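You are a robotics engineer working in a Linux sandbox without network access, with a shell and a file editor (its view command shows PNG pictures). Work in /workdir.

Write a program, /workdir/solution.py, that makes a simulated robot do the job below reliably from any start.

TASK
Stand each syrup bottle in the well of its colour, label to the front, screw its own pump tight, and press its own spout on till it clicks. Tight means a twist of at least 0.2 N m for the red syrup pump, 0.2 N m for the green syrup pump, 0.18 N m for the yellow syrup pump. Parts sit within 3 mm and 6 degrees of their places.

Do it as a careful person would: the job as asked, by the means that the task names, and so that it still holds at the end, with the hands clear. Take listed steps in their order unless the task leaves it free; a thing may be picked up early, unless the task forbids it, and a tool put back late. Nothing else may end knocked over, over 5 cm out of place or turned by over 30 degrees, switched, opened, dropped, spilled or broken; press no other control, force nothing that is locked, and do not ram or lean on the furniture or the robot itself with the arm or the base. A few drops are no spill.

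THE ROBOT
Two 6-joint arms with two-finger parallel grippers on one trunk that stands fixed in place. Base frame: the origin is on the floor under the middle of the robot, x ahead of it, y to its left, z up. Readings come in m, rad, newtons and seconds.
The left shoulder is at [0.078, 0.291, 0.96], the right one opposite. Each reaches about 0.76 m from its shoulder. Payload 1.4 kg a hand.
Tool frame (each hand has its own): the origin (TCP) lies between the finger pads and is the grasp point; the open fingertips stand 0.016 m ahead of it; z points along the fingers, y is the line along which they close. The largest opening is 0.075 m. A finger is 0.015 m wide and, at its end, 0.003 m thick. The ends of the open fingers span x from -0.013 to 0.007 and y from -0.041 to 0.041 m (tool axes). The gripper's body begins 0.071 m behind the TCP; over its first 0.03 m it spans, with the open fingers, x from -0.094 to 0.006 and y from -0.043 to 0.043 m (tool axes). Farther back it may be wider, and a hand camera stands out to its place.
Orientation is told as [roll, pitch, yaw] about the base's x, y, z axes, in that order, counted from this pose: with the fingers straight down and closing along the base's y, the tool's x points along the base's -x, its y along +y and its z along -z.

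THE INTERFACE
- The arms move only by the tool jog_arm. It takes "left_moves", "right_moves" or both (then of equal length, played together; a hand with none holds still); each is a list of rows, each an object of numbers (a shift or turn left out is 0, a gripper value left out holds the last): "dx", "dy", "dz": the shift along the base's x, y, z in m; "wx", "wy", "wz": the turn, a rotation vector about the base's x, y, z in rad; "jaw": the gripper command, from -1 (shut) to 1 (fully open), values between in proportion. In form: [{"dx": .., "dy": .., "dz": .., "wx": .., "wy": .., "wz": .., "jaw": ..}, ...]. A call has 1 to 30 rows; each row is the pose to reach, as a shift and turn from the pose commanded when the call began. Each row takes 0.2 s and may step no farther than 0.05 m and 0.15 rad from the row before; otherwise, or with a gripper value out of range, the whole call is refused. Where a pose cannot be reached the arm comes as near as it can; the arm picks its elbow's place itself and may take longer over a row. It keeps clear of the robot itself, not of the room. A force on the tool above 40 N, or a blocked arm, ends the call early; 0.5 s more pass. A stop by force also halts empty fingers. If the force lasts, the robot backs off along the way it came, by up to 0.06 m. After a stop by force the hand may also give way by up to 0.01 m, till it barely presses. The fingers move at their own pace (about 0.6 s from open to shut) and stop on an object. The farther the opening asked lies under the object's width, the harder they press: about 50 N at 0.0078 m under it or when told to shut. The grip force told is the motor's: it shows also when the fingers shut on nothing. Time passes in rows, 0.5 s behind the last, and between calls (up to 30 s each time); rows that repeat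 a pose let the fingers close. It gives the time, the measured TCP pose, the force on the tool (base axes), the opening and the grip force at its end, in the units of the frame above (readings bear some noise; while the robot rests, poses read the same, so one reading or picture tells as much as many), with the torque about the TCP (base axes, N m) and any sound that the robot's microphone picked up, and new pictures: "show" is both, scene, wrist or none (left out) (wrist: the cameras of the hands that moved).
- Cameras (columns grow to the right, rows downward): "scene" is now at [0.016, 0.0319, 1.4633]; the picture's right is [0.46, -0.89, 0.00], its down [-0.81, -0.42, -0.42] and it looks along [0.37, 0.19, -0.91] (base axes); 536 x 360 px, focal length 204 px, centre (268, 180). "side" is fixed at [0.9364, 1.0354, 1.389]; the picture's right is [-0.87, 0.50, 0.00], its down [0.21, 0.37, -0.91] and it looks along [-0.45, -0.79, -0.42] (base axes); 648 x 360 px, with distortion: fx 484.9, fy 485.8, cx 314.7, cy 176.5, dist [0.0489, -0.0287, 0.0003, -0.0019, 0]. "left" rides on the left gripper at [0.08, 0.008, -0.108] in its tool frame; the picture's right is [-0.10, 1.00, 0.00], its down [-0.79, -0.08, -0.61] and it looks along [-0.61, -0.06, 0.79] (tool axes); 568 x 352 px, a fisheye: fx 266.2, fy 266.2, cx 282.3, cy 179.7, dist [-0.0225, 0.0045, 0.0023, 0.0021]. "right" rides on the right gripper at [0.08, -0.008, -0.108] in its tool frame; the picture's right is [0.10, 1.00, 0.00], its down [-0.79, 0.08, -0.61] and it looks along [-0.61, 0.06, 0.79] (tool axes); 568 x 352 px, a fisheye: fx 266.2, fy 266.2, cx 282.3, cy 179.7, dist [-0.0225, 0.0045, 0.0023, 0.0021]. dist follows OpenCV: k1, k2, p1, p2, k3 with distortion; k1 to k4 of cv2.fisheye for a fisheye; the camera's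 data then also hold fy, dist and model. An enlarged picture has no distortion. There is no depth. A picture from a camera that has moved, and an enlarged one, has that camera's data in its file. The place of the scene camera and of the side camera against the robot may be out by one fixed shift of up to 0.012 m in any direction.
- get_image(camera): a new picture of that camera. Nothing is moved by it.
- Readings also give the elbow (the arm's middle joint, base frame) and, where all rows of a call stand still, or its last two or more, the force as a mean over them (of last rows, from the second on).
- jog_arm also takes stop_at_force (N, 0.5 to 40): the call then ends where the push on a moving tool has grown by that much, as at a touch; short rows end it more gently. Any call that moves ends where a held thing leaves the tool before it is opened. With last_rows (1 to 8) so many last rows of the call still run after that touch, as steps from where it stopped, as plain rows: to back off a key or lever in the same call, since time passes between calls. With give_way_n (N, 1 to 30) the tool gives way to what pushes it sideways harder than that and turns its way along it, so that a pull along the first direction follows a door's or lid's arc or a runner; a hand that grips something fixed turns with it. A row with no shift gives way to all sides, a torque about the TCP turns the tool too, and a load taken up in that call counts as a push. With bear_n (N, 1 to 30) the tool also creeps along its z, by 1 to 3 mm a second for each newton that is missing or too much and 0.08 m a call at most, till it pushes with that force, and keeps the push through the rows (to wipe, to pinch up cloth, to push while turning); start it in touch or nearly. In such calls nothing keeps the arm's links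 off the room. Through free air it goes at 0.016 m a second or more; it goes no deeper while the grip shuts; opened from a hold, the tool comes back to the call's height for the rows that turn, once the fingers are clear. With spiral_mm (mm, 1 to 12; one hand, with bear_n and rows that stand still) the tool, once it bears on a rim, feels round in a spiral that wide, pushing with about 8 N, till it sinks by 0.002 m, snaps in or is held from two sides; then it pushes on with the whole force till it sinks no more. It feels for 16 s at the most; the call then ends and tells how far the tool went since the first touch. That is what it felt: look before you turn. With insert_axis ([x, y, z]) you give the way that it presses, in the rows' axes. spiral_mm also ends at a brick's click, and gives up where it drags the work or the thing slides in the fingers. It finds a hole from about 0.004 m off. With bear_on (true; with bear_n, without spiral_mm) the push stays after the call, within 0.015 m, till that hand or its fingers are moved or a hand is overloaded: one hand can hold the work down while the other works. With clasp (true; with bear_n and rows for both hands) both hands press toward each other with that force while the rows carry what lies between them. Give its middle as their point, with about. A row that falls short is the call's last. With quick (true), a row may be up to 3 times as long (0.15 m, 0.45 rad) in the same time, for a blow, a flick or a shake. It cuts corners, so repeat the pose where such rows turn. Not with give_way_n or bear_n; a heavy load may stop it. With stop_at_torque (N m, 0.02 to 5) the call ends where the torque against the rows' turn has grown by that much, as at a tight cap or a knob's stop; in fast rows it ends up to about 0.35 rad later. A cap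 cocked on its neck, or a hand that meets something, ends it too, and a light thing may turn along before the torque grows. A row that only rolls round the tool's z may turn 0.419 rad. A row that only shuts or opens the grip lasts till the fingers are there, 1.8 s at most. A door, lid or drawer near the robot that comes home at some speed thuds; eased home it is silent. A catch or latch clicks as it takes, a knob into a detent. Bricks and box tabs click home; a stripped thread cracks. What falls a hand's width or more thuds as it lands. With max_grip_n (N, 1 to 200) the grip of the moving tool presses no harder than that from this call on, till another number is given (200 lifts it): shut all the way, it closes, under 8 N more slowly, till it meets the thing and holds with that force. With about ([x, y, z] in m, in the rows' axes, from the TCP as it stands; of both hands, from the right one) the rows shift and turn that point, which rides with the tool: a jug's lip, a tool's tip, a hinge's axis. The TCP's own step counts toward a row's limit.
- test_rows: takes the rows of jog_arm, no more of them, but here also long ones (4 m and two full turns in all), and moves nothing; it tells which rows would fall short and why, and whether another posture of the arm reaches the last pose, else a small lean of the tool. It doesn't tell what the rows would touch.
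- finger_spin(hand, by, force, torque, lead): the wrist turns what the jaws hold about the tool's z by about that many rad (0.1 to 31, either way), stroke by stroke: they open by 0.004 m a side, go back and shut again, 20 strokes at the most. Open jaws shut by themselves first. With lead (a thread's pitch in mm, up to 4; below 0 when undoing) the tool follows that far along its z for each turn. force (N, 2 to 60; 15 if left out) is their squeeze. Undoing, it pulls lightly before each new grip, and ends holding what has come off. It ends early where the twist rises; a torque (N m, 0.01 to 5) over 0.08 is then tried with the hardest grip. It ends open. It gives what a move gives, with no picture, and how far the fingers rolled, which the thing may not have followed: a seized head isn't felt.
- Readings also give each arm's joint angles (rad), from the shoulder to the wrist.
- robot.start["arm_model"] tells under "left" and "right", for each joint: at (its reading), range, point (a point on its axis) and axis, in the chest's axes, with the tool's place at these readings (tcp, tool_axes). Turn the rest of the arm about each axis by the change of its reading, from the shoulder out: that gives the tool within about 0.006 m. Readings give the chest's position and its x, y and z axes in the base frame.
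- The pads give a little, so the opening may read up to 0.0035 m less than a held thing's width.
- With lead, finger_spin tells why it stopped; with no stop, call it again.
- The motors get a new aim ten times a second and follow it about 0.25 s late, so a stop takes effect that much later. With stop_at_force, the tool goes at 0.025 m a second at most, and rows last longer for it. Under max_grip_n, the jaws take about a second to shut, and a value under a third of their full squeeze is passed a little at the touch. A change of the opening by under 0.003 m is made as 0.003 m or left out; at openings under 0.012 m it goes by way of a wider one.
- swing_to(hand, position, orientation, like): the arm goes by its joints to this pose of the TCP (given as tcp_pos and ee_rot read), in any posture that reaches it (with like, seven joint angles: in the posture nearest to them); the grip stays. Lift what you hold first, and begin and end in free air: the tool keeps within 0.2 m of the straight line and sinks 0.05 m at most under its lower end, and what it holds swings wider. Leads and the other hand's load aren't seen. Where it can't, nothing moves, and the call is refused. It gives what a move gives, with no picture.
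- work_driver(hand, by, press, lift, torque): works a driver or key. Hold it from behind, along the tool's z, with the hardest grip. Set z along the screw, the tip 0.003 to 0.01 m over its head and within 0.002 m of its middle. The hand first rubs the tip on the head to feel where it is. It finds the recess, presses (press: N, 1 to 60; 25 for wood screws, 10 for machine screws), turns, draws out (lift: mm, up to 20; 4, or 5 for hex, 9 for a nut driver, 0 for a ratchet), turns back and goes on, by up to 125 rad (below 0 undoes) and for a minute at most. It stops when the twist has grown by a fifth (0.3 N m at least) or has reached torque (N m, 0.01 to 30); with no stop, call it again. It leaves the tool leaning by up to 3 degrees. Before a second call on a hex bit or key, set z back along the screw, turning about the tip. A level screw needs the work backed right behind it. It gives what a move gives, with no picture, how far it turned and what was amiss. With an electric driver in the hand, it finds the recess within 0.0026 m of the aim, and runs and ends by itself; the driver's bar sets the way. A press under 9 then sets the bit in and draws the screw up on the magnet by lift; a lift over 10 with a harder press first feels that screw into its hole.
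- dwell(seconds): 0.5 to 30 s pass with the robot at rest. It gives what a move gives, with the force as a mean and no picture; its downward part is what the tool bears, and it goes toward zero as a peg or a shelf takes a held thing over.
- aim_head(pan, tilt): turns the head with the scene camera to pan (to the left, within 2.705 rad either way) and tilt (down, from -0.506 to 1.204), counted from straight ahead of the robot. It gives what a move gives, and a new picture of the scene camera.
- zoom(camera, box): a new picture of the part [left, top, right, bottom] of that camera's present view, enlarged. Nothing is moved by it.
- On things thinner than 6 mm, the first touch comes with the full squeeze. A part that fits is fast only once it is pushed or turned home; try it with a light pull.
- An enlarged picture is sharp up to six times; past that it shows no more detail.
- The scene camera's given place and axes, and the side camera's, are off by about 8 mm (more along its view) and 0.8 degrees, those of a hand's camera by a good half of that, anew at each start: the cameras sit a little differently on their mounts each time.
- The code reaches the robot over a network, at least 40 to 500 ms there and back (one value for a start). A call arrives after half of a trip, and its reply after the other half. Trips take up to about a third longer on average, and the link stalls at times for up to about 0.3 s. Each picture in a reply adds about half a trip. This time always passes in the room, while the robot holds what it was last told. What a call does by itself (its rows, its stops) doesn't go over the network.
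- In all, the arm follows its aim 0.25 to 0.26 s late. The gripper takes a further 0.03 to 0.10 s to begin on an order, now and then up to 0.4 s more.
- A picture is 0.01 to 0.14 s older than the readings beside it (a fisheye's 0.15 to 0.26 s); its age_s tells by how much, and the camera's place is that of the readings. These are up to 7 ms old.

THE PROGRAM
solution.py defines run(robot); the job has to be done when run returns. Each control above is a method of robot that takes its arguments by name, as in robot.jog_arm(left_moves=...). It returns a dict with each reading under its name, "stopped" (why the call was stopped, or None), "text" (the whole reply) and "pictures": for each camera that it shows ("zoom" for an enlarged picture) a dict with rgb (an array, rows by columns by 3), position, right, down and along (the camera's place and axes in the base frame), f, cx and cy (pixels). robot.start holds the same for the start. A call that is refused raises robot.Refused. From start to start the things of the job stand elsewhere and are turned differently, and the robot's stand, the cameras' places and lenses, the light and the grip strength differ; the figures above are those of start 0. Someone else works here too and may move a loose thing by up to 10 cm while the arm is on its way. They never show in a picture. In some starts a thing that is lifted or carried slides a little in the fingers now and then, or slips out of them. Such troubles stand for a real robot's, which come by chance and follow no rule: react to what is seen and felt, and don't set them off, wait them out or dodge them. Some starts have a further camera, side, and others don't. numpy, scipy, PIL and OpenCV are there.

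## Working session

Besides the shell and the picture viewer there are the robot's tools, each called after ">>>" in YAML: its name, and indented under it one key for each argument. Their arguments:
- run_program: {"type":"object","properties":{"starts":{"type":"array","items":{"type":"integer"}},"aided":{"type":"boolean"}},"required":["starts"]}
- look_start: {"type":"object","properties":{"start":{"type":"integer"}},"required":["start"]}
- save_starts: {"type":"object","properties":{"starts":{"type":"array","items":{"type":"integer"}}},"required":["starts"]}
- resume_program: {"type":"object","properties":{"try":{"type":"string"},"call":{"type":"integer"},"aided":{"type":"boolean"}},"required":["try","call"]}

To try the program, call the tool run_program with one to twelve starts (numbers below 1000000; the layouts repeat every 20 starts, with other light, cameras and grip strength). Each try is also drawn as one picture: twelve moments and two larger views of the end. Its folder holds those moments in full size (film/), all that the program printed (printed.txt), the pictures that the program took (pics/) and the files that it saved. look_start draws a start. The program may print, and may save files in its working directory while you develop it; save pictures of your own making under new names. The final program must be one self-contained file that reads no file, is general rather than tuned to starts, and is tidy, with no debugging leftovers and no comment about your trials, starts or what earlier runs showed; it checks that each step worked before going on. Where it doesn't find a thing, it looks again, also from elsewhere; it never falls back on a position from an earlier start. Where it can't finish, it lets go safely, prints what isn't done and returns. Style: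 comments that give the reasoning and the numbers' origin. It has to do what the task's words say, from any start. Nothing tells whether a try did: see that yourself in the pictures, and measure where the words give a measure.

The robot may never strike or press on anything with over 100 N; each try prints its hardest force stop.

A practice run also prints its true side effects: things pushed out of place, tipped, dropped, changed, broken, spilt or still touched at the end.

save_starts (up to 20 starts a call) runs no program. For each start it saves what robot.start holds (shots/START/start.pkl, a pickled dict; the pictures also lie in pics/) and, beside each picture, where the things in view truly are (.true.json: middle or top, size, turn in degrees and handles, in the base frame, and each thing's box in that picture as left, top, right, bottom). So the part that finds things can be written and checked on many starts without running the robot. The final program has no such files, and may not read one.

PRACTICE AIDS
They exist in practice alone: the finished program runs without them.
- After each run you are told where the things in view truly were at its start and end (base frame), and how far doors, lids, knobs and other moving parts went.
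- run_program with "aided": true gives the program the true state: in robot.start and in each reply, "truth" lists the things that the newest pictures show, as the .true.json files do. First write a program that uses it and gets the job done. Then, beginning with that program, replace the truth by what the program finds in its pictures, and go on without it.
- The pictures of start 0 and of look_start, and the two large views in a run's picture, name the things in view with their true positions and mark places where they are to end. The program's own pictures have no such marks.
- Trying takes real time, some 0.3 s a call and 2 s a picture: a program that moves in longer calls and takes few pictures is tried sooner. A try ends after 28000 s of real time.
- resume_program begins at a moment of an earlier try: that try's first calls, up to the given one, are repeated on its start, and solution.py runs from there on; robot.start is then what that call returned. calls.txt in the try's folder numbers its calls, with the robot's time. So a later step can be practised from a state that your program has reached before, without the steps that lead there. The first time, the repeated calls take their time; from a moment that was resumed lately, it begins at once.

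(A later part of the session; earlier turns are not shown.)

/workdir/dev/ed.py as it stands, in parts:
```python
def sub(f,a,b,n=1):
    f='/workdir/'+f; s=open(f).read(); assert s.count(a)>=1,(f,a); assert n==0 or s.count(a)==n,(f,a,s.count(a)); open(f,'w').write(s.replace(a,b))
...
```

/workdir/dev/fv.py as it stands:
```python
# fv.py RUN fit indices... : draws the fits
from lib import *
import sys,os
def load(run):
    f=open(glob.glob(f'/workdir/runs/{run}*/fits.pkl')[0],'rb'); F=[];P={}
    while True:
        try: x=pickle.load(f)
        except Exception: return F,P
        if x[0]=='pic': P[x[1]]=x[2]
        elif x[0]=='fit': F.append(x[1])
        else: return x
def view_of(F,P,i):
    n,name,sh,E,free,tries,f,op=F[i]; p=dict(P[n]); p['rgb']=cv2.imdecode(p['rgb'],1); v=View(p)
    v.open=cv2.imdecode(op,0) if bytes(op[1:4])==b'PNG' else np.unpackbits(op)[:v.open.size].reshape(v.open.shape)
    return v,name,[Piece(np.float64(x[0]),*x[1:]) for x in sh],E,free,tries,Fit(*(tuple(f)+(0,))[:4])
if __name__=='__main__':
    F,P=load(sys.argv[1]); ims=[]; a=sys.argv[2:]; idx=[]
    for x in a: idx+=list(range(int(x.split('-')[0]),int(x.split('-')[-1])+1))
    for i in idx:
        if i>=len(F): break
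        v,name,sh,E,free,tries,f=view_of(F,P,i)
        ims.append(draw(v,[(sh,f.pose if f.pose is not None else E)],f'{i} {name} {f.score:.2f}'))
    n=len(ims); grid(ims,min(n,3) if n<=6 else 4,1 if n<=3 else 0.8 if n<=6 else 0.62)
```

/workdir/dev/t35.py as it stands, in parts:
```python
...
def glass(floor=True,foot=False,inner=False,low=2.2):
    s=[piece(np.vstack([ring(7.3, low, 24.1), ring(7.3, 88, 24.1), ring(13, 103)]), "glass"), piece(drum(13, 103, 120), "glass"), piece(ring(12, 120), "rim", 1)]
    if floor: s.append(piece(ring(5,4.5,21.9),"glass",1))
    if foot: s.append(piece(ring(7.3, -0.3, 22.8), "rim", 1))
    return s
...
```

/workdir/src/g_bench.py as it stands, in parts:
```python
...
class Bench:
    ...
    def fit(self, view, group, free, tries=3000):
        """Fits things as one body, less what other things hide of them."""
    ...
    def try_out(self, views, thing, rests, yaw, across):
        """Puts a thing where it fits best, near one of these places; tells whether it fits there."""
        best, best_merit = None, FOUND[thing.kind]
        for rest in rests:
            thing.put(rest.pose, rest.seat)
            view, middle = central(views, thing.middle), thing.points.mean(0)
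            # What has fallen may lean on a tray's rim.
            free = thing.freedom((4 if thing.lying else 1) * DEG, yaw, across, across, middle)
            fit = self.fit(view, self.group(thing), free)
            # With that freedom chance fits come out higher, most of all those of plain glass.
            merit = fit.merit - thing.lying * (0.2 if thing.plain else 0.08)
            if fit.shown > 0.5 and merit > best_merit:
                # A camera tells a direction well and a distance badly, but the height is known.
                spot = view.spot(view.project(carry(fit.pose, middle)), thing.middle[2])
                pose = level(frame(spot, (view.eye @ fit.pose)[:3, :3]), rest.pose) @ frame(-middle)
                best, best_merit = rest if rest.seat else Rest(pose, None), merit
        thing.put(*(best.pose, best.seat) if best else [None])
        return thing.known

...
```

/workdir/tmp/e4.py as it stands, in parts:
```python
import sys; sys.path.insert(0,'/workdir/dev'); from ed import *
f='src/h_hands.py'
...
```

```bash
cd /workdir; cat src/j_job*; cat dev/build.sh; cat dev/harness.py
```

```text
# ---------------------------------------------------------------- the job

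MOST_SETBACKS = 8       # for one part


class Job:
    def __init__(self, robot):
        self.robot, self.bench = robot, Bench()
        self.hands = Hands(robot, self.bench)
        self.wide = None        # the head's whole view
        self.views = None       # its enlargements, as last taken with both hands empty
        self.lost = None

    def holder(self):
        return next((arm for arm in self.hands.arms if arm.load), None)

    def head_views(self):
        """Three overlapping enlargements of the work area."""
        views = []
        for y in np.linspace(*WORK_AREA[:, 1], 5)[1:4]:
            corners = self.wide.pixels(box(WORK_AREA[:, 0], (y - 0.16, y + 0.16), (TABLE, TABLE + 0.14)))
            views.append(enlarged(self.robot, "scene", np.maximum(corners.min(0), 0),
                                  np.minimum(corners.max(0), self.wide.size)))
        return views

    def survey(self):
        """Finds every loose thing anew, as someone may have moved it."""
        bench = self.bench
        for arm in self.hands.arms:
            self.hands.park(arm)
        views, lost, self.lost = self.head_views(), self.lost, None
        doubted = [lost, lost.base] if lost else []
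        if self.holder():
            loose = [bench.stand]       # the waiting arm hides much of the rest
        else:
            self.views = views
            if lost and lost.seat and not lost.fast:
                lost.put(None)
            loose = [thing for thing in bench.things if not thing.seat]
        last = {thing: [Rest(thing.pose, None)] for thing in loose if thing.known}
        for thing in last:
            if thing in doubted or not bench.track(views, thing):
                thing.put(None)
        for thing in loose:
            if not thing.known and not bench.seek(views, thing, last.get(thing, [])):
                if thing is bench.rack and thing in last:
                    thing.put(last[thing][0].pose)      # once empty, it has no colour to go by
        for thing in loose:
            if not thing.known and not self.holder():
                if not (thing.kind == "bottle" and self.seek_glass(views, thing)):
                    self.look_around(thing)
        if bench.extent is None:
            bench.extent = cv2.convexHull(np.float32([s[:2] for t in bench.standing for s in t.spots]))

    def hand_views(self, middle):
        """Views of a place by the nearer hand's camera: from as far round either side as the arm
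        reaches, and from straight ahead."""
        bench, hands = self.bench, self.hands
        arm = min(hands.arms, key=lambda arm: np.linalg.norm(arm.base - middle))
        for asides in (range(-100, -30, 10), range(100, 30, -10), (0,)):
            azimuths = bearing(arm, frame(middle)) + np.radians(asides)
            poses = np.array([frame(middle + 0.22 * UP - back * heading(azimuth), hand_axes(azimuth, 15 * DEG))
                              for azimuth in azimuths for back in (0.14, 0.08)])
            for pose in poses[arm.room(poses) > LEAST_ROOM][:1]:
                hands.travel(arm, pose)
                guides = [other for other in bench.standing if not other.seat and other.kind != "spout"
                          and arm.sees(pose, other.spots) > 0.7]
                if guides:
                    hands.doubted = max(guides, key=lambda other: arm.sees(pose, other.spots))
                    with contextlib.suppress(Lost):
                        hands.first_look(arm, hands.doubted)
                view = arm.view(middle + box((-0.13, 0.13), (-0.13, 0.13), (0, 0.12)), 0)
                hands.park(arm)
                yield view

    def seek_glass(self, views, bottle):
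        """Looks for a bottle that turns its label away from the head."""
        bench, bottle.plain = self.bench, True
        try:
            if bench.seek(views, bottle):
                bench.find_label([central(views, bottle.middle), *self.hand_views(bottle.pose[:3, 3])],
                                 bottle)
        finally:
            bottle.plain = False
        return bottle.known

    def look_around(self, thing):
        """Looks for a thing with the hands' cameras, beginning near the others of its kind."""
        kin = [other.middle for other in self.bench.standing if other.kind == thing.kind and not other.seat]
        middles = [np.array([0.47, y, TABLE]) for y in (0.35, 0.1, -0.15)]
        middles.sort(key=lambda middle: min([np.linalg.norm(middle - spot) for spot in kin], default=0))
        return any(self.bench.seek([view], thing) for middle in middles for view in self.hand_views(middle))

    def rests(self, part):
        """The places where a part can wait. One that has fallen over may also be laid down again."""
        def turned(places, step, posture=np.eye(4)):
            return [place._replace(local=place.local @ upright((0, 0, 0), yaw * DEG) @ posture)
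                    for place in places for yaw in range(0, 360, step)]

        bench, spots = self.bench, self.bench.free_spots(self.views)
        holes = [Rest(hole, bench.rack) for hole in bench.free_holes(part)]
        rests = turned(holes, 15) if part.kind == "pump" else turned(spots, 30)
        if part.lying and spots:
            lying = [rest for posture in part.lying_postures()
                     for rest in turned(spots[::len(spots) // 30 + 1], 30, posture)]
            # Lying, it takes more room than a free spot is sure to have.
            rests += [rest for rest, gap in zip(lying, bench.room_for(part, lying)) if gap > 30 * MM]
        return rests

    def carry(self, part, goals, rests):
        """Takes a part, unless it is held already, and puts it in the next place on its way."""
        def plan():
            return next_leg(self.hands.arms, part, goals, rests, self.bench.columns(part))

        def deliver(rest):
            skill = {"bottle": into_well, "pump": into_hole, "spout": onto_stem}[part.kind]
            (skill if rest.seat else set_down)(self.hands, leg.arm, rest)

        leg = plan()
        if not leg.arm.load:
            origin = Rest(part.local, part.seat)
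            part.failed_ways.append(leg.way)
            self.hands.pick_up(leg.arm, part, leg.grip)
            if leg.arm.slide > 11 * MM:
                deliver(origin)
                raise Setback(f"{part} has slid to the fingertips, and is put back")
            part.failed_ways.pop()
            leg = plan()
        deliver(leg.rest)

    def advance(self, part, setbacks):
        """Takes the next step with a part."""
        if self.lost or not self.holder():
            self.survey()
        if not self.bench.stand.known or not (part.known or self.holder()):
            raise Setback(f"{part if self.bench.stand.known else self.bench.stand} is not to be seen")
        seated = part.known and part.seat is self.bench.seat_of(part)
        if seated and part.kind == "pump":
            tighten(self.hands, part)
        elif seated and part.kind == "spout":
            # It may have clicked unheard, so it is pressed again rather than lifted.
            rest = Rest(part.local, part.seat)
            leg = next_leg(self.hands.arms, part, [rest], [], self.bench.columns(part))
            self.hands.take(leg.arm, part, leg.grip)
            press_home(self.hands, leg.arm, rest)
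        elif self.holder() and setbacks % 2 == 0:
            self.carry(part, self.rests(part), [])      # to take it afresh
        else:
            self.carry(part, self.bench.goals(part), self.rests(part))

    def recover(self, setback):
        print(setback)
        self.lost = setback.thing if isinstance(setback, Lost) else None
        for arm in self.hands.arms:
            with contextlib.suppress(Setback):
                self.hands.back_off(arm)

    def put_away(self):
        """Sets down what is held: in a proper place or, failing that, under the hand."""
        for _ in range(3):
            if self.holder():
                try:
                    self.carry(self.holder().load, self.rests(self.holder().load), [])
                except Setback as setback:
                    self.recover(setback)
        if self.holder():
            arm = self.holder()
            with contextlib.suppress(Setback):
                self.hands.park(arm)
            with contextlib.suppress(Setback):
                touch_down(self.hands, arm, postures(arm.load)[0])

    def stage(self, kind):
        """Puts all parts of one kind in place, the far ones first, so as not to reach over any."""
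        setbacks = {part: 0 for part in self.bench.things
                    if part.kind == kind and (kind == "bottle" or self.bench.seat_of(part).fast)}

        def turn_of(part):
            stand = self.bench.stand
            far = 0 if not stand.known else np.linalg.norm(
                (stand.pose @ well(part.colour))[:2, 3] - (0, -0.3 if kind == "pump" else 0))
            return not any(arm.load is part for arm in self.hands.arms), setbacks[part] // 2, -far

        # Each part takes up to four steps that work.
        for _ in range(len(setbacks) * (MOST_SETBACKS + 6)):
            waiting = [part for part in setbacks if not part.fast and setbacks[part] < MOST_SETBACKS]
            if not waiting:
                break
            part = min(waiting, key=turn_of)
            try:
                self.advance(part, setbacks[part])
            except Setback as setback:
                setbacks[part] += 1
                self.recover(setback)
                if setbacks[part] == MOST_SETBACKS:
                    self.put_away()

    def do(self):
        for arm in self.hands.arms:
            self.hands.calibrate(arm)
            self.hands.park(arm)
        self.wide = View(self.robot.aim_head(pan=0.2, tilt=1.0)["pictures"]["scene"])
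        self.survey()
        for kind in KINDS:
            self.stage(kind)

    def finish(self):
        self.put_away()
        for arm in self.hands.arms:
            with contextlib.suppress(Setback):
                self.hands.back_off(arm)
                self.hands.park(arm)
        undone = [str(part) for part in self.bench.parts.values() if not part.fast]
        print("Not in place: " + ", ".join(undone) if undone else "All three bottles are done.")


def run(robot):
    job = Job(robot)
    try:
        job.do()
    except (Setback, robot.Refused) as trouble:
        print(trouble)
    finally:
        job.finish()
#!/bin/bash
# build.sh [experiment file] : solution.py with the harness
cd /workdir
python3 - "$@" <<'P'
import glob,sys
s="\n\n".join(open(f).read() for f in sorted(glob.glob('src/[a-y]_*.py')))
for a in sys.argv[1:]:
    if a!='final': s+="\n\n"+open('dev/'+a).read()
if 'final' not in sys.argv: s+=open('dev/harness.py').read()
open('solution.py','w').write(s); compile(s,'solution.py','exec')
P


# ======== development harness (not part of the final program)
import pickle, time, traceback, os, sys
from PIL import Image
np.set_printoptions(precision=2, suppress=True, linewidth=200)
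LOG = open("log.txt", "w")
TRUTH = {}
N = [0]
JOB = []
_jinit = Job.__init__
def jinit_(s, robot): _jinit(s, robot); JOB.append(s)
Job.__init__ = jinit_
def log(*a): print(*a, file=LOG, flush=True)
class Spy:
    def __init__(s, robot):
        s.r = robot; s.start = robot.start; s.Refused = robot.Refused; s.t = 0
        for t in s.start.get("truth") or []: TRUTH[t["name"]] = t
    def __getattr__(s, name):
        def call(**k):
            r = getattr(s.r, name)(**k); N[0] += 1; s.t = r.get("time_s", s.t); s.last = r
            for t in r.get("truth") or []:
                old = TRUTH.get(t["name"]); TRUTH[t["name"]] = t
                if JOB and old and "corner" not in t["name"]:
                    busy = [x for a in JOB[0].hands.arms for x in (a.load, a.at) if x]
                    d = np.subtract(t["centre"], old["centre"])
                    if np.linalg.norm(d) > 0.004 and not any(x.kind in t["name"] and x.colour in t["name"] for x in busy if x.colour):
                        log("MOVED", f"#{N[0]}", t["name"], d * 1e3, t["centre"], t.get("tilt"))
            for h in ("left", "right"):
                if h + "_moves" in k:
                    rows = k[h + "_moves"]
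                    log(f"  #{N[0]} t{s.t:.0f} {h[0]} n{len(rows)} to", np.array([rows[-1][x] for x in ("dx","dy","dz")]) * 1e3, np.array([rows[-1][x] for x in ("wx","wy","wz")]) / DEG,
                        {a: b for a, b in k.items() if "moves" not in a} or "", "at", np.array(r[h + "_tcp_pos"]) * 1e3, "w%.1f" % (r[h + "_grip_width"] * 1e3), "F", r[h + "_force"], "T", r[h + "_ft_torque"], r["stopped"] or "",
                        {a: b for a, b in r.items() if "sound" in a or "heard" in a} or "")
            return r
        return call
FITS = []
STREAM = open("fits.pkl", "wb")
_find = View.find
def find_(self, shape, expected, free, tries=3000):
    t0 = time.process_time(); f = _find(self, shape, expected, free, tries)
    who = sys._getframe(1); name = (who.f_back.f_back.f_code.co_name if who.f_code.co_name == "fit" else who.f_code.co_name) + " " + str(who.f_locals.get("thing") or who.f_locals.get("load") or "")
    c = frame(np.vstack([p.points for p in shape if p.paint != 'cover']).mean(0)); d = inverse(expected @ c) @ f.pose @ c if f.pose is not None else np.eye(4)
    log(f"  fit{len(FITS)} #{N[0]} {name} f{self.focal:.0f} score {f.score:.2f} shown {f.shown:.2f} m {f.merit:.2f} d", d[:3, 3] * 1e3, turn_vector(d) / DEG, "%.2fs" % (time.process_time() - t0))
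    FITS.append(0)
    if self.n_ not in PICS: PICS[self.n_] = 1; pickle.dump(("pic", self.n_, self.picture_), STREAM)
    pickle.dump(("fit", (self.n_, name, [tuple(p._replace(points=np.float32(p.points))) for p in shape], expected, free, tries, tuple(f), cv2.imencode(".png", self.open)[1])), STREAM); STREAM.flush()
    return f
PICS = {}
_init = View.__init__
def init_(self, picture):
    _init(self, picture); self.n_ = N[0]; self.picture_ = dict(picture, rgb=cv2.imencode(".png", picture["rgb"])[1])
View.find, View.__init__ = find_, init_
def true_pose(t):
    n = t['name']; c = np.array(t['centre']); y = (t['yaw'] + 90) * DEG
    if 'stand' in n: return upright([c[0], c[1], 0.767], y)
    if 'bottle' in n: return upright(c - [0, 0, 0.06], y)
    if 'spout' in n: return upright(c - [0, 0, 0.011] + 0.0145 * heading(y), y)
    return upright(c + [0, 0, 0.026], y)
def tell(word):
    for n, t in TRUTH.items():
        if word in n: log("  TRUE", n, t.get("centre"), t.get("yaw"), t.get("tilt"), t.get("foot_top_z"), {k: v for k, v in t.items() if k not in "name centre yaw tilt foot_top_z box size".split()} or "")
_print = print
def print(*a, **k):
    _print(*a, **k)
    if "file" not in k: log("SAID", *a)
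def traced(name, text):
    f = globals()[name]
    def g(*a, **k):
        log("STEP", name, f"#{N[0]}", text(*a)); return f(*a, **k)
    globals()[name] = g
def grip_text(arm, hand): return f"{arm.side} az {azimuth_of(hand) / DEG:.0f} tilt {tilt_of(hand) / DEG:.0f}"
if "tighten" in globals():
    for n in ("set_down", "into_well", "into_hole", "onto_stem", "press_home"):
        traced(n, lambda h, arm, rest: f"{arm.load} to {rest.seat} {rest.pose[:3, 3] * 1e3} " + grip_text(arm, rest.pose @ inverse(arm.hold)))
    traced("tighten", lambda h, p: str(p))
    _take, _inspect, _look = Hands.take, Hands.inspect, Hands.look
    def take_(s, arm, thing, grip):
        log("STEP take", f"#{N[0]}", thing, thing.pose[:3, 3] * 1e3, grip_text(arm, thing.pose @ grip)); return _take(s, arm, thing, grip)
    def inspect_(s, arm, thing):
        _inspect(s, arm, thing); log("SEEN", thing, thing.local[:3, 3] * 1e3, "yaw %.1f" % (yaw_of(inverse(s.bench.stand.pose) @ thing.pose) / DEG))
    def look_(s, arm, thing, but=None):
        r = _look(s, arm, thing, but); L = sys._getframe(1).f_locals
        if arm.load and "rest" in L:
            o = offset(L["rest"].pose, arm.load_pose); log("OFF", arm.load, o[:3] * 1e3, o[3:] / DEG, "F", arm.force)
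        return r
    _check = Hands.check_load
    def check_(s, arm, view):
        old = arm.hold; _check(s, arm, view); c = frame(KINDS[arm.load.kind].pads * UP); d = inverse(old @ c) @ arm.hold @ c
        if np.linalg.norm(d[:3, 3]) > 0.003 or np.linalg.norm(turn_vector(d)) > 4 * DEG: log("SLID", f"#{N[0]}", arm.load, d[:3, 3] * 1e3, turn_vector(d) / DEG)
    Hands.check_load = check_
    Hands.take, Hands.inspect, Hands.look = take_, inspect_, look_
_run = globals().get("experiment") or run
def run(robot):
    try: _run(Spy(robot))
    except Exception:
        log(traceback.format_exc()); print("CRASH", traceback.format_exc()[-300:])
```

```bash
cd /workdir; cat dev/t64.py; cat dev/t61.py; cat dev/x24.py; ls runs | tail -30; cat dev/summ2.py; du -sh runs; df -h . | tail -1
```

```text
from t10 import *
from fv import load
run,n=sys.argv[1],int(sys.argv[2]); s=int(run.split('start')[1])%20
F,P=load(run); V=[View(dict(P[k],rgb=cv2.imdecode(P[k]['rgb'],1))) for k in range(n,n+3)]
r=R(); r.start=pickle.load(open(f'../shots/{s}/start.pkl','rb')); r.Refused=Exception
job=Job(r); B=job.bench; job.views=V
for t in B.things:
    t.handled=t.kind=='bottle'
    if not B.seek(V,t) and t.kind=='bottle':
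        t.plain=True; B.seek(V,t) and B.find_label([central(V,t.middle)],t); t.plain=False
    print(t,t.known and (t.pose[:3,3],t.seat and str(t.seat),t.lying,t.pose[:3,0]))
B.extent=cv2.convexHull(np.float32([s[:2] for t in B.standing for s in t.spots]+[[0.55,0.45],[0.42,0.48]]))
t=B.parts['bottle','green']; rests=job.rests(t); print(len(rests),sum(x.pose[2,2]<.5 for x in rests))
import pickle; 
for k in range(4):
    rests=job.rests(t)
    for g,rs in ((B.goals(t),rests),(rests,[])):
        try: leg=next_leg(job.hands.arms,t,g,rs,B.columns(t)); print(leg.arm,leg.way[1],leg.rest.pose[:3,3],leg.rest.pose[:3,2],leg.rest.pose[:3,0],leg.rest.seat); break
        except Setback as e: print(e)
    else: break
    t.put(leg.rest.pose,leg.rest.seat)
    if t.seat: break
from lib import *
import sys
def load(r):
    pics,wide,T,st=pickle.load(open(f'../runs/043_start{r}/fallen.pkl','rb'))
    return [View(dict(p,rgb=cv2.imdecode(p['rgb'],1))) for p in pics],T,st
FL=[]
_f=Bench.fit
def f(self,view,group,free,tries=3000):
    r=_f(self,view,group,free,tries); FL.append((r,group[0].lying)); return r
Bench.fit=f
def name(t): return {'stand':'syrup stand','bottle':f'{t.colour} syrup bottle','pump':f'{t.colour} syrup pump','spout':f'{t.colour} pump spout','rack':'syrup pump tray'}[t.kind]
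if __name__=='__main__':
  ims=[]
  for r in sys.argv[1:]:
    V,T,st=load(r); B=Bench()
    for t in B.things:
        if str(t) in st:
            t.put(st[str(t)][0], B.rack if 'rack' in st[str(t)][1] else None)
    for t in B.things:
        if not t.known and t.kind!='spout':
            t.handled=True; FL.clear(); t0=time.time(); ok=B.seek(V,t); tr=T[name(t)]
            if not ok and t.kind=='bottle':
                print(max([round(x.merit,2) for x,l in FL])); FL.clear(); t.plain=True; ok=B.seek(V,t); t.plain=False
            ms=sorted([(float(round(x.merit,2)),int(l)) for x,l in FL if x.pose is not None],reverse=True)
            c=carry(t.pose,[0,0,-0.0255 if t.kind=='pump' else 0.06]) if ok else None
            print(r,t,'true',tr['centre'],tr['tilt'],'| found',None if c is None else np.round((c-tr['centre'])*1e3),'lying',t.lying,ms[:5],'%.0fs'%(time.time()-t0),flush=True)
    ims+=[draw(v,[(t.shape,inverse(v.eye)@t.pose) for t in B.standing]) for v in V[1:]]
  grid(ims,4,0.8)
def experiment(robot):
    job = Job(robot); hands, bench = job.hands, job.bench
    rng = np.random.default_rng(int(abs(robot.start["right_tcp_pos"][1]) * 1e5) + int(robot.start["left_force"][0] * 10 + 50))
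    todo = {"bottle": rng.integers(1, 3), "pump": 0}; carry_ = job.carry
    def carry2(part, goals, rests):
        if part.kind in todo and not job.holder():
            todo[part.kind] -= 1
            if todo[part.kind] < 0:
                del todo[part.kind]
                spots = [s for s in bench.free_spots(job.views) if s.pose[1, 3] > -0.05 and s.pose[0, 3] > 0.36]
                spots = sorted(spots, key=lambda s: s.cost + rng.uniform(0, 1))[:4]
                up, lean = (0.125, 12) if part.kind == "pump" else (0.03, 30)
                goals = [Rest(upright(s.pose[:3, 3] + up * UP, a * DEG), None) for s in spots for a in range(0, 360, 30)]
                leg = next_leg(hands.arms, part, goals, [], bench.columns(part))
                hands.pick_up(leg.arm, part, leg.grip)
                for k in range(20):
                    pose = nudged(leg.rest.pose, np.r_[0, 0, 0, lean * DEG * heading(rng.uniform(0, 6.3))])
                    try: hands.travel(leg.arm, pose @ inverse(leg.arm.hold)); break
                    except Setback: pass
                leg.arm.load = leg.arm.way = leg.arm.at = None; part.put(None)
                leg.arm.grip(0.075); robot.dwell(seconds=2)
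                leg.arm.move([raised(backed(leg.arm.pose, 0.03), 0.05)], touching=True)
                log("DROP", part, f"#{N[0]}")
                raise Setback(f"{part} dropped on purpose")
        return carry_(part, goals, rests)
    job.carry = carry2
    tighten_ = globals()["tighten"]
    def tighten2(hands, pump):
        if "pump" not in todo and all(p.seat for p in bench.parts.values() if p.kind == "pump"): raise StopIteration
        return tighten_(hands, pump)
    def tighten2(hands, pump): pump.fast = True
    globals()["tighten"] = tighten2
    stage_ = job.stage
    job.stage = lambda kind: kind != "spout" and stage_(kind)
    try: job.do()
    except Setback as s: print(s)
    finally: job.finish()
039_start114
039_start115
039_start117
039_start118
039_start119
040_start118
041_start118
042_start118
043_start10
043_start11
043_start12
043_start13
043_start20
043_start22
043_start23
043_start26
043_start27
043_start29
044_start10
044_start13
044_start20
044_start21
044_start22
044_start23
044_start24
044_start25
044_start26
044_start27
044_start28
044_start29
import pickle,json,glob,sys
import numpy as np
for s in range(20):
    th={}
    for f in glob.glob(f'shots/{s}/pics/*.true.json'):
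        for t in json.load(open(f))['things']: th[t['name']]=t
    def f(n):
        if n not in th: return '   ---   '
        t=th[n]; return '%.2f,%.2f,%d'%(t['centre'][0],t['centre'][1],t['yaw'])
    print(s,'stand',f('syrup stand'),'| B',*[f(c+' syrup bottle') for c in('red','green','yellow')],'| P',*[f(c+' syrup pump') for c in('red','green','yellow')],'| S',*[f(c+' pump spout') for c in('red','green','yellow')], {tuple(t['size'])+tuple(t['foot_top_z']) for t in th.values()}.__len__(), [n for n in th if 'syrup' not in n and 'spout' not in n])
17G	runs
/dev/vda        252G   19G   63G  23% /
```

```bash
cd /workdir; python3 - <<'P'
import sys; sys.path.insert(0,'/workdir/dev')
from ed import *
sub('src/g_bench.py','''            # With that freedom chance fits come out higher, most of all those of plain glass.
            merit = fit.merit - thing.lying * (0.2 if thing.plain else 0.08)''','''            # With that freedom chance fits come out higher, most of all those of glass.
            merit = fit.merit - thing.lying * (0.2 if thing.kind == "bottle" else 0.08)''')
P
dev/build.sh; cd dev; (timeout 560 python3 t61.py 10 11 12 13 20 22 23 26 27 29 2>&1 | cut -c1-220) & (timeout 500 python3 t64.py 044_start21 97 2>&1 | cut -c1-200 > ../tmp/o64.txt); wait; cat ../tmp/o64.txt
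```

```text
10 the red pump true [0.513, 0.467, 0.746] 82 | found [-8. 31.  5.] lying True [(0.75, 1), (0.75, 1), (0.64, 1), (0.57, 1), (0.55, 1)] 4s
10 the green pump true [0.514, -0.234, 0.071] 88 | found None lying False [(0.48, 1), (0.48, 1), (0.46, 1), (0.45, 1), (0.42, 1)] 3s
10 the red bottle true [0.476, 0.206, 0.827] 0 | found [-7. 22.  0.] lying False [(0.66, 0), (0.65, 0), (0.65, 0), (0.56, 1), (0.54, 1)] 21s
11 the red pump true [0.453, 0.003, 0.746] 88 | found [9. 3. 5.] lying True [(0.74, 1), (0.73, 1), (0.57, 1), (0.53, 1), (0.49, 1)] 4s
11 the green pump true [0.335, -0.15, 0.749] 93 | found [6. 0. 2.] lying True [(0.89, 1), (0.89, 1), (0.64, 1), (0.48, 1), (0.2, 0)] 2s
11 the yellow bottle true [0.413, 0.278, 0.763] 101 | found [10. 11. -5.] lying True [(0.81, 1), (0.8, 1), (0.8, 1), (0.64, 1), (0.64, 1)] 8s
12 the red pump true [-0.333, 0.387, 0.016] 88 | found None lying False [(0.49, 1), (0.48, 1), (0.44, 1), (0.42, 1), (0.42, 1)] 4s
12 the green pump true [0.266, 0.2, 0.746] 88 | found [3. 1. 5.] lying True [(0.9, 1), (0.9, 1), (0.89, 1), (0.61, 1), (0.2, 0)] 2s
12 the green bottle true [0.473, 0.409, 0.758] 90 | found [10.  8. -0.] lying True [(0.89, 1), (0.87, 1), (0.84, 1), (0.69, 1), (0.64, 1)] 12s
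13 the green pump true [0.491, -0.027, 0.746] 88 | found [-2. -1.  5.] lying True [(0.83, 1), (0.83, 1), (0.66, 1), (0.47, 1), (0.45, 1)] 2s
13 the yellow pump true [0.317, 0.354, 0.016] 88 | found None lying False [(0.47, 1), (0.21, 0), (0.17, 0)] 1s
0.39
13 the yellow bottle true [0.399, 0.192, 0.754] 90 | found [-4.  1.  4.] lying True [(0.84, 1), (0.82, 1), (0.64, 1), (0.59, 1), (0.58, 1)] 29s
20 the green pump true [0.326, 0.435, 0.749] 88 | found [ 1. 26.  2.] lying True [(0.86, 1), (0.86, 1), (0.57, 1), (0.57, 1), (0.56, 1)] 2s
20 the yellow pump true [0.014, 0.198, 0.062] 88 | found None lying False [(0.51, 1), (0.5, 1), (0.47, 1), (0.43, 1), (0.17, 0)] 1s
20 the yellow bottle true [0.47, 0.329, 0.794] 0 | found [ 5. 21.  0.] lying False [(0.69, 0), (0.68, 0), (0.67, 0), (0.65, 1), (0.64, 1)] 8s
22 the red pump true [0.472, -0.134, 0.75] 88 | found [-8.  5.  1.] lying True [(0.76, 1), (0.76, 1), (0.69, 1), (0.47, 1), (0.46, 1)] 3s
22 the green pump true [0.378, -0.023, 0.746] 88 | found [-9.  5.  5.] lying True [(0.91, 1), (0.91, 1), (0.9, 1), (0.44, 1), (0.44, 1)] 2s
0.41
22 the green bottle true [0.428, 0.102, 0.754] 90 | found [-10.   4.   4.] lying True [(0.95, 1), (0.65, 1), (0.6, 1), (0.57, 1), (0.54, 1)] 30s
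23 the red pump true [0.397, 0.071, 0.745] 88 | found [ 1. -6.  6.] lying True [(0.9, 1), (0.9, 1), (0.55, 1), (0.45, 1), (0.43, 1)] 2s
23 the green pump true [0.256, 0.138, 0.735] 68 | found [-1. -9. 16.] lying True [(0.88, 1), (0.87, 1), (0.53, 1), (0.45, 1), (0.42, 1)] 2s
0.49
23 the red bottle true [0.344, 0.221, 0.76] 90 | found None lying False [(0.62, 1), (0.57, 1), (0.54, 1), (0.52, 1), (0.5, 1)] 37s
26 the red pump true [0.416, -0.266, 0.75] 89 | found None lying False [(0.51, 1), (0.48, 1), (0.47, 1), (0.47, 1), (0.43, 1)] 2s
26 the yellow pump true [0.237, -0.126, 0.034] 117 | found None lying False [(0.55, 1), (0.49, 1), (0.47, 1), (0.43, 1), (0.23, 0)] 1s
26 the yellow bottle true [0.463, 0.203, 0.79] 0 | found [10. -2.  4.] lying False [(0.71, 0), (0.71, 0), (0.71, 0), (0.62, 1), (0.61, 1)] 6s
27 the red pump true [0.366, -0.012, 0.745] 88 | found [ 6. 10.  6.] lying True [(0.9, 1), (0.9, 1), (0.57, 1), (0.54, 1), (0.51, 1)] 4s
27 the yellow pump true [0.499, 0.336, 0.749] 86 | found [11. 24.  2.] lying True [(0.79, 1), (0.77, 1), (0.49, 1), (0.49, 1), (0.48, 1)] 3s
0.43
27 the yellow bottle true [0.487, 0.305, 0.771] 78 | found None lying False [(0.65, 1), (0.64, 1), (0.63, 1), (0.6, 1), (0.56, 1)] 32s
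29 the red pump true [0.347, 0.043, 0.77] 111 | found None lying False [(0.54, 1), (0.5, 1), (0.49, 1), (0.44, 1), (0.26, 0)] 2s
29 the green pump true [0.429, 0.289, 0.75] 88 | found [-20.  -9.   1.] lying True [(0.8, 1), (0.8, 1), (0.61, 1), (0.23, 0), (0.17, 0)] 1s
0.25
29 the green bottle true [0.32, 0.152, 0.754] 90 | found [-21.  -6.   4.] lying True [(0.86, 1), (0.81, 1), (0.65, 1), (0.63, 1), (0.54, 1)] 28s
the stand (array([0.4095, 0.1075, 0.767 ]), None, np.False_, array([-0.3124, -0.9499,  0.    ]))
the rack (array([ 0.4246, -0.152 ,  0.833 ]), None, np.False_, array([0.9988, 0.0482, 0.    ]))
the red pump (array([ 0.5095, -0.1479,  0.833 ]), 'the rack', np.False_, array([0.9988, 0.0482, 0.    ]))
the green pump (array([ 0.3397, -0.156 ,  0.833 ]), 'the rack', np.False_, array([0.9988, 0.0482, 0.    ]))
the yellow pump (array([ 0.4246, -0.152 ,  0.833 ]), 'the rack', np.False_, array([0.9988, 0.0482, 0.    ]))
the red bottle (array([0.4902, 0.081 , 0.739 ]), 'the stand', np.False_, array([-0.3124, -0.9499,  0.    ]))
the green bottle (array([0.508 , 0.2517, 0.758 ]), None, np.True_, array([-0.0702, -0.9975, -0.    ]))
the yellow bottle (array([0.3564, 0.3404, 0.734 ]), None, np.False_, array([0.974 , 0.2266, 0.    ]))
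the red spout (array([ 0.3463, -0.0702,  0.734 ]), None, np.False_, array([0.9984, 0.0572, 0.    ]))
the green spout (array([ 0.432 , -0.0663,  0.734 ]), None, np.False_, array([0.9988, 0.0498, 0.    ]))
the yellow spout (array([ 0.5177, -0.0623,  0.734 ]), None, np.False_, array([0.9989, 0.0473, 0.    ]))
683 479
the left arm (90, -70) [0.495 0.497 0.758] [-0. -1.  0.] [ 1. -0. -0.] None
the left arm (270, 60) [0.545 0.225 0.73 ] [0. 0. 1.] [0.866 0.5   0.   ] None
the left arm (0, 30) [0.4095 0.1075 0.739 ] [0. 0. 1.] [-0.3124 -0.9499  0.    ] the stand
```

```bash
cd /workdir; dev/build.sh; cp -r src tmp/src_v6; tail -5 solution.py
```

```text
_run = globals().get("experiment") or run
def run(robot):
    try: _run(Spy(robot))
    except Exception:
        log(traceback.format_exc()); print("CRASH", traceback.format_exc()[-300:])
```

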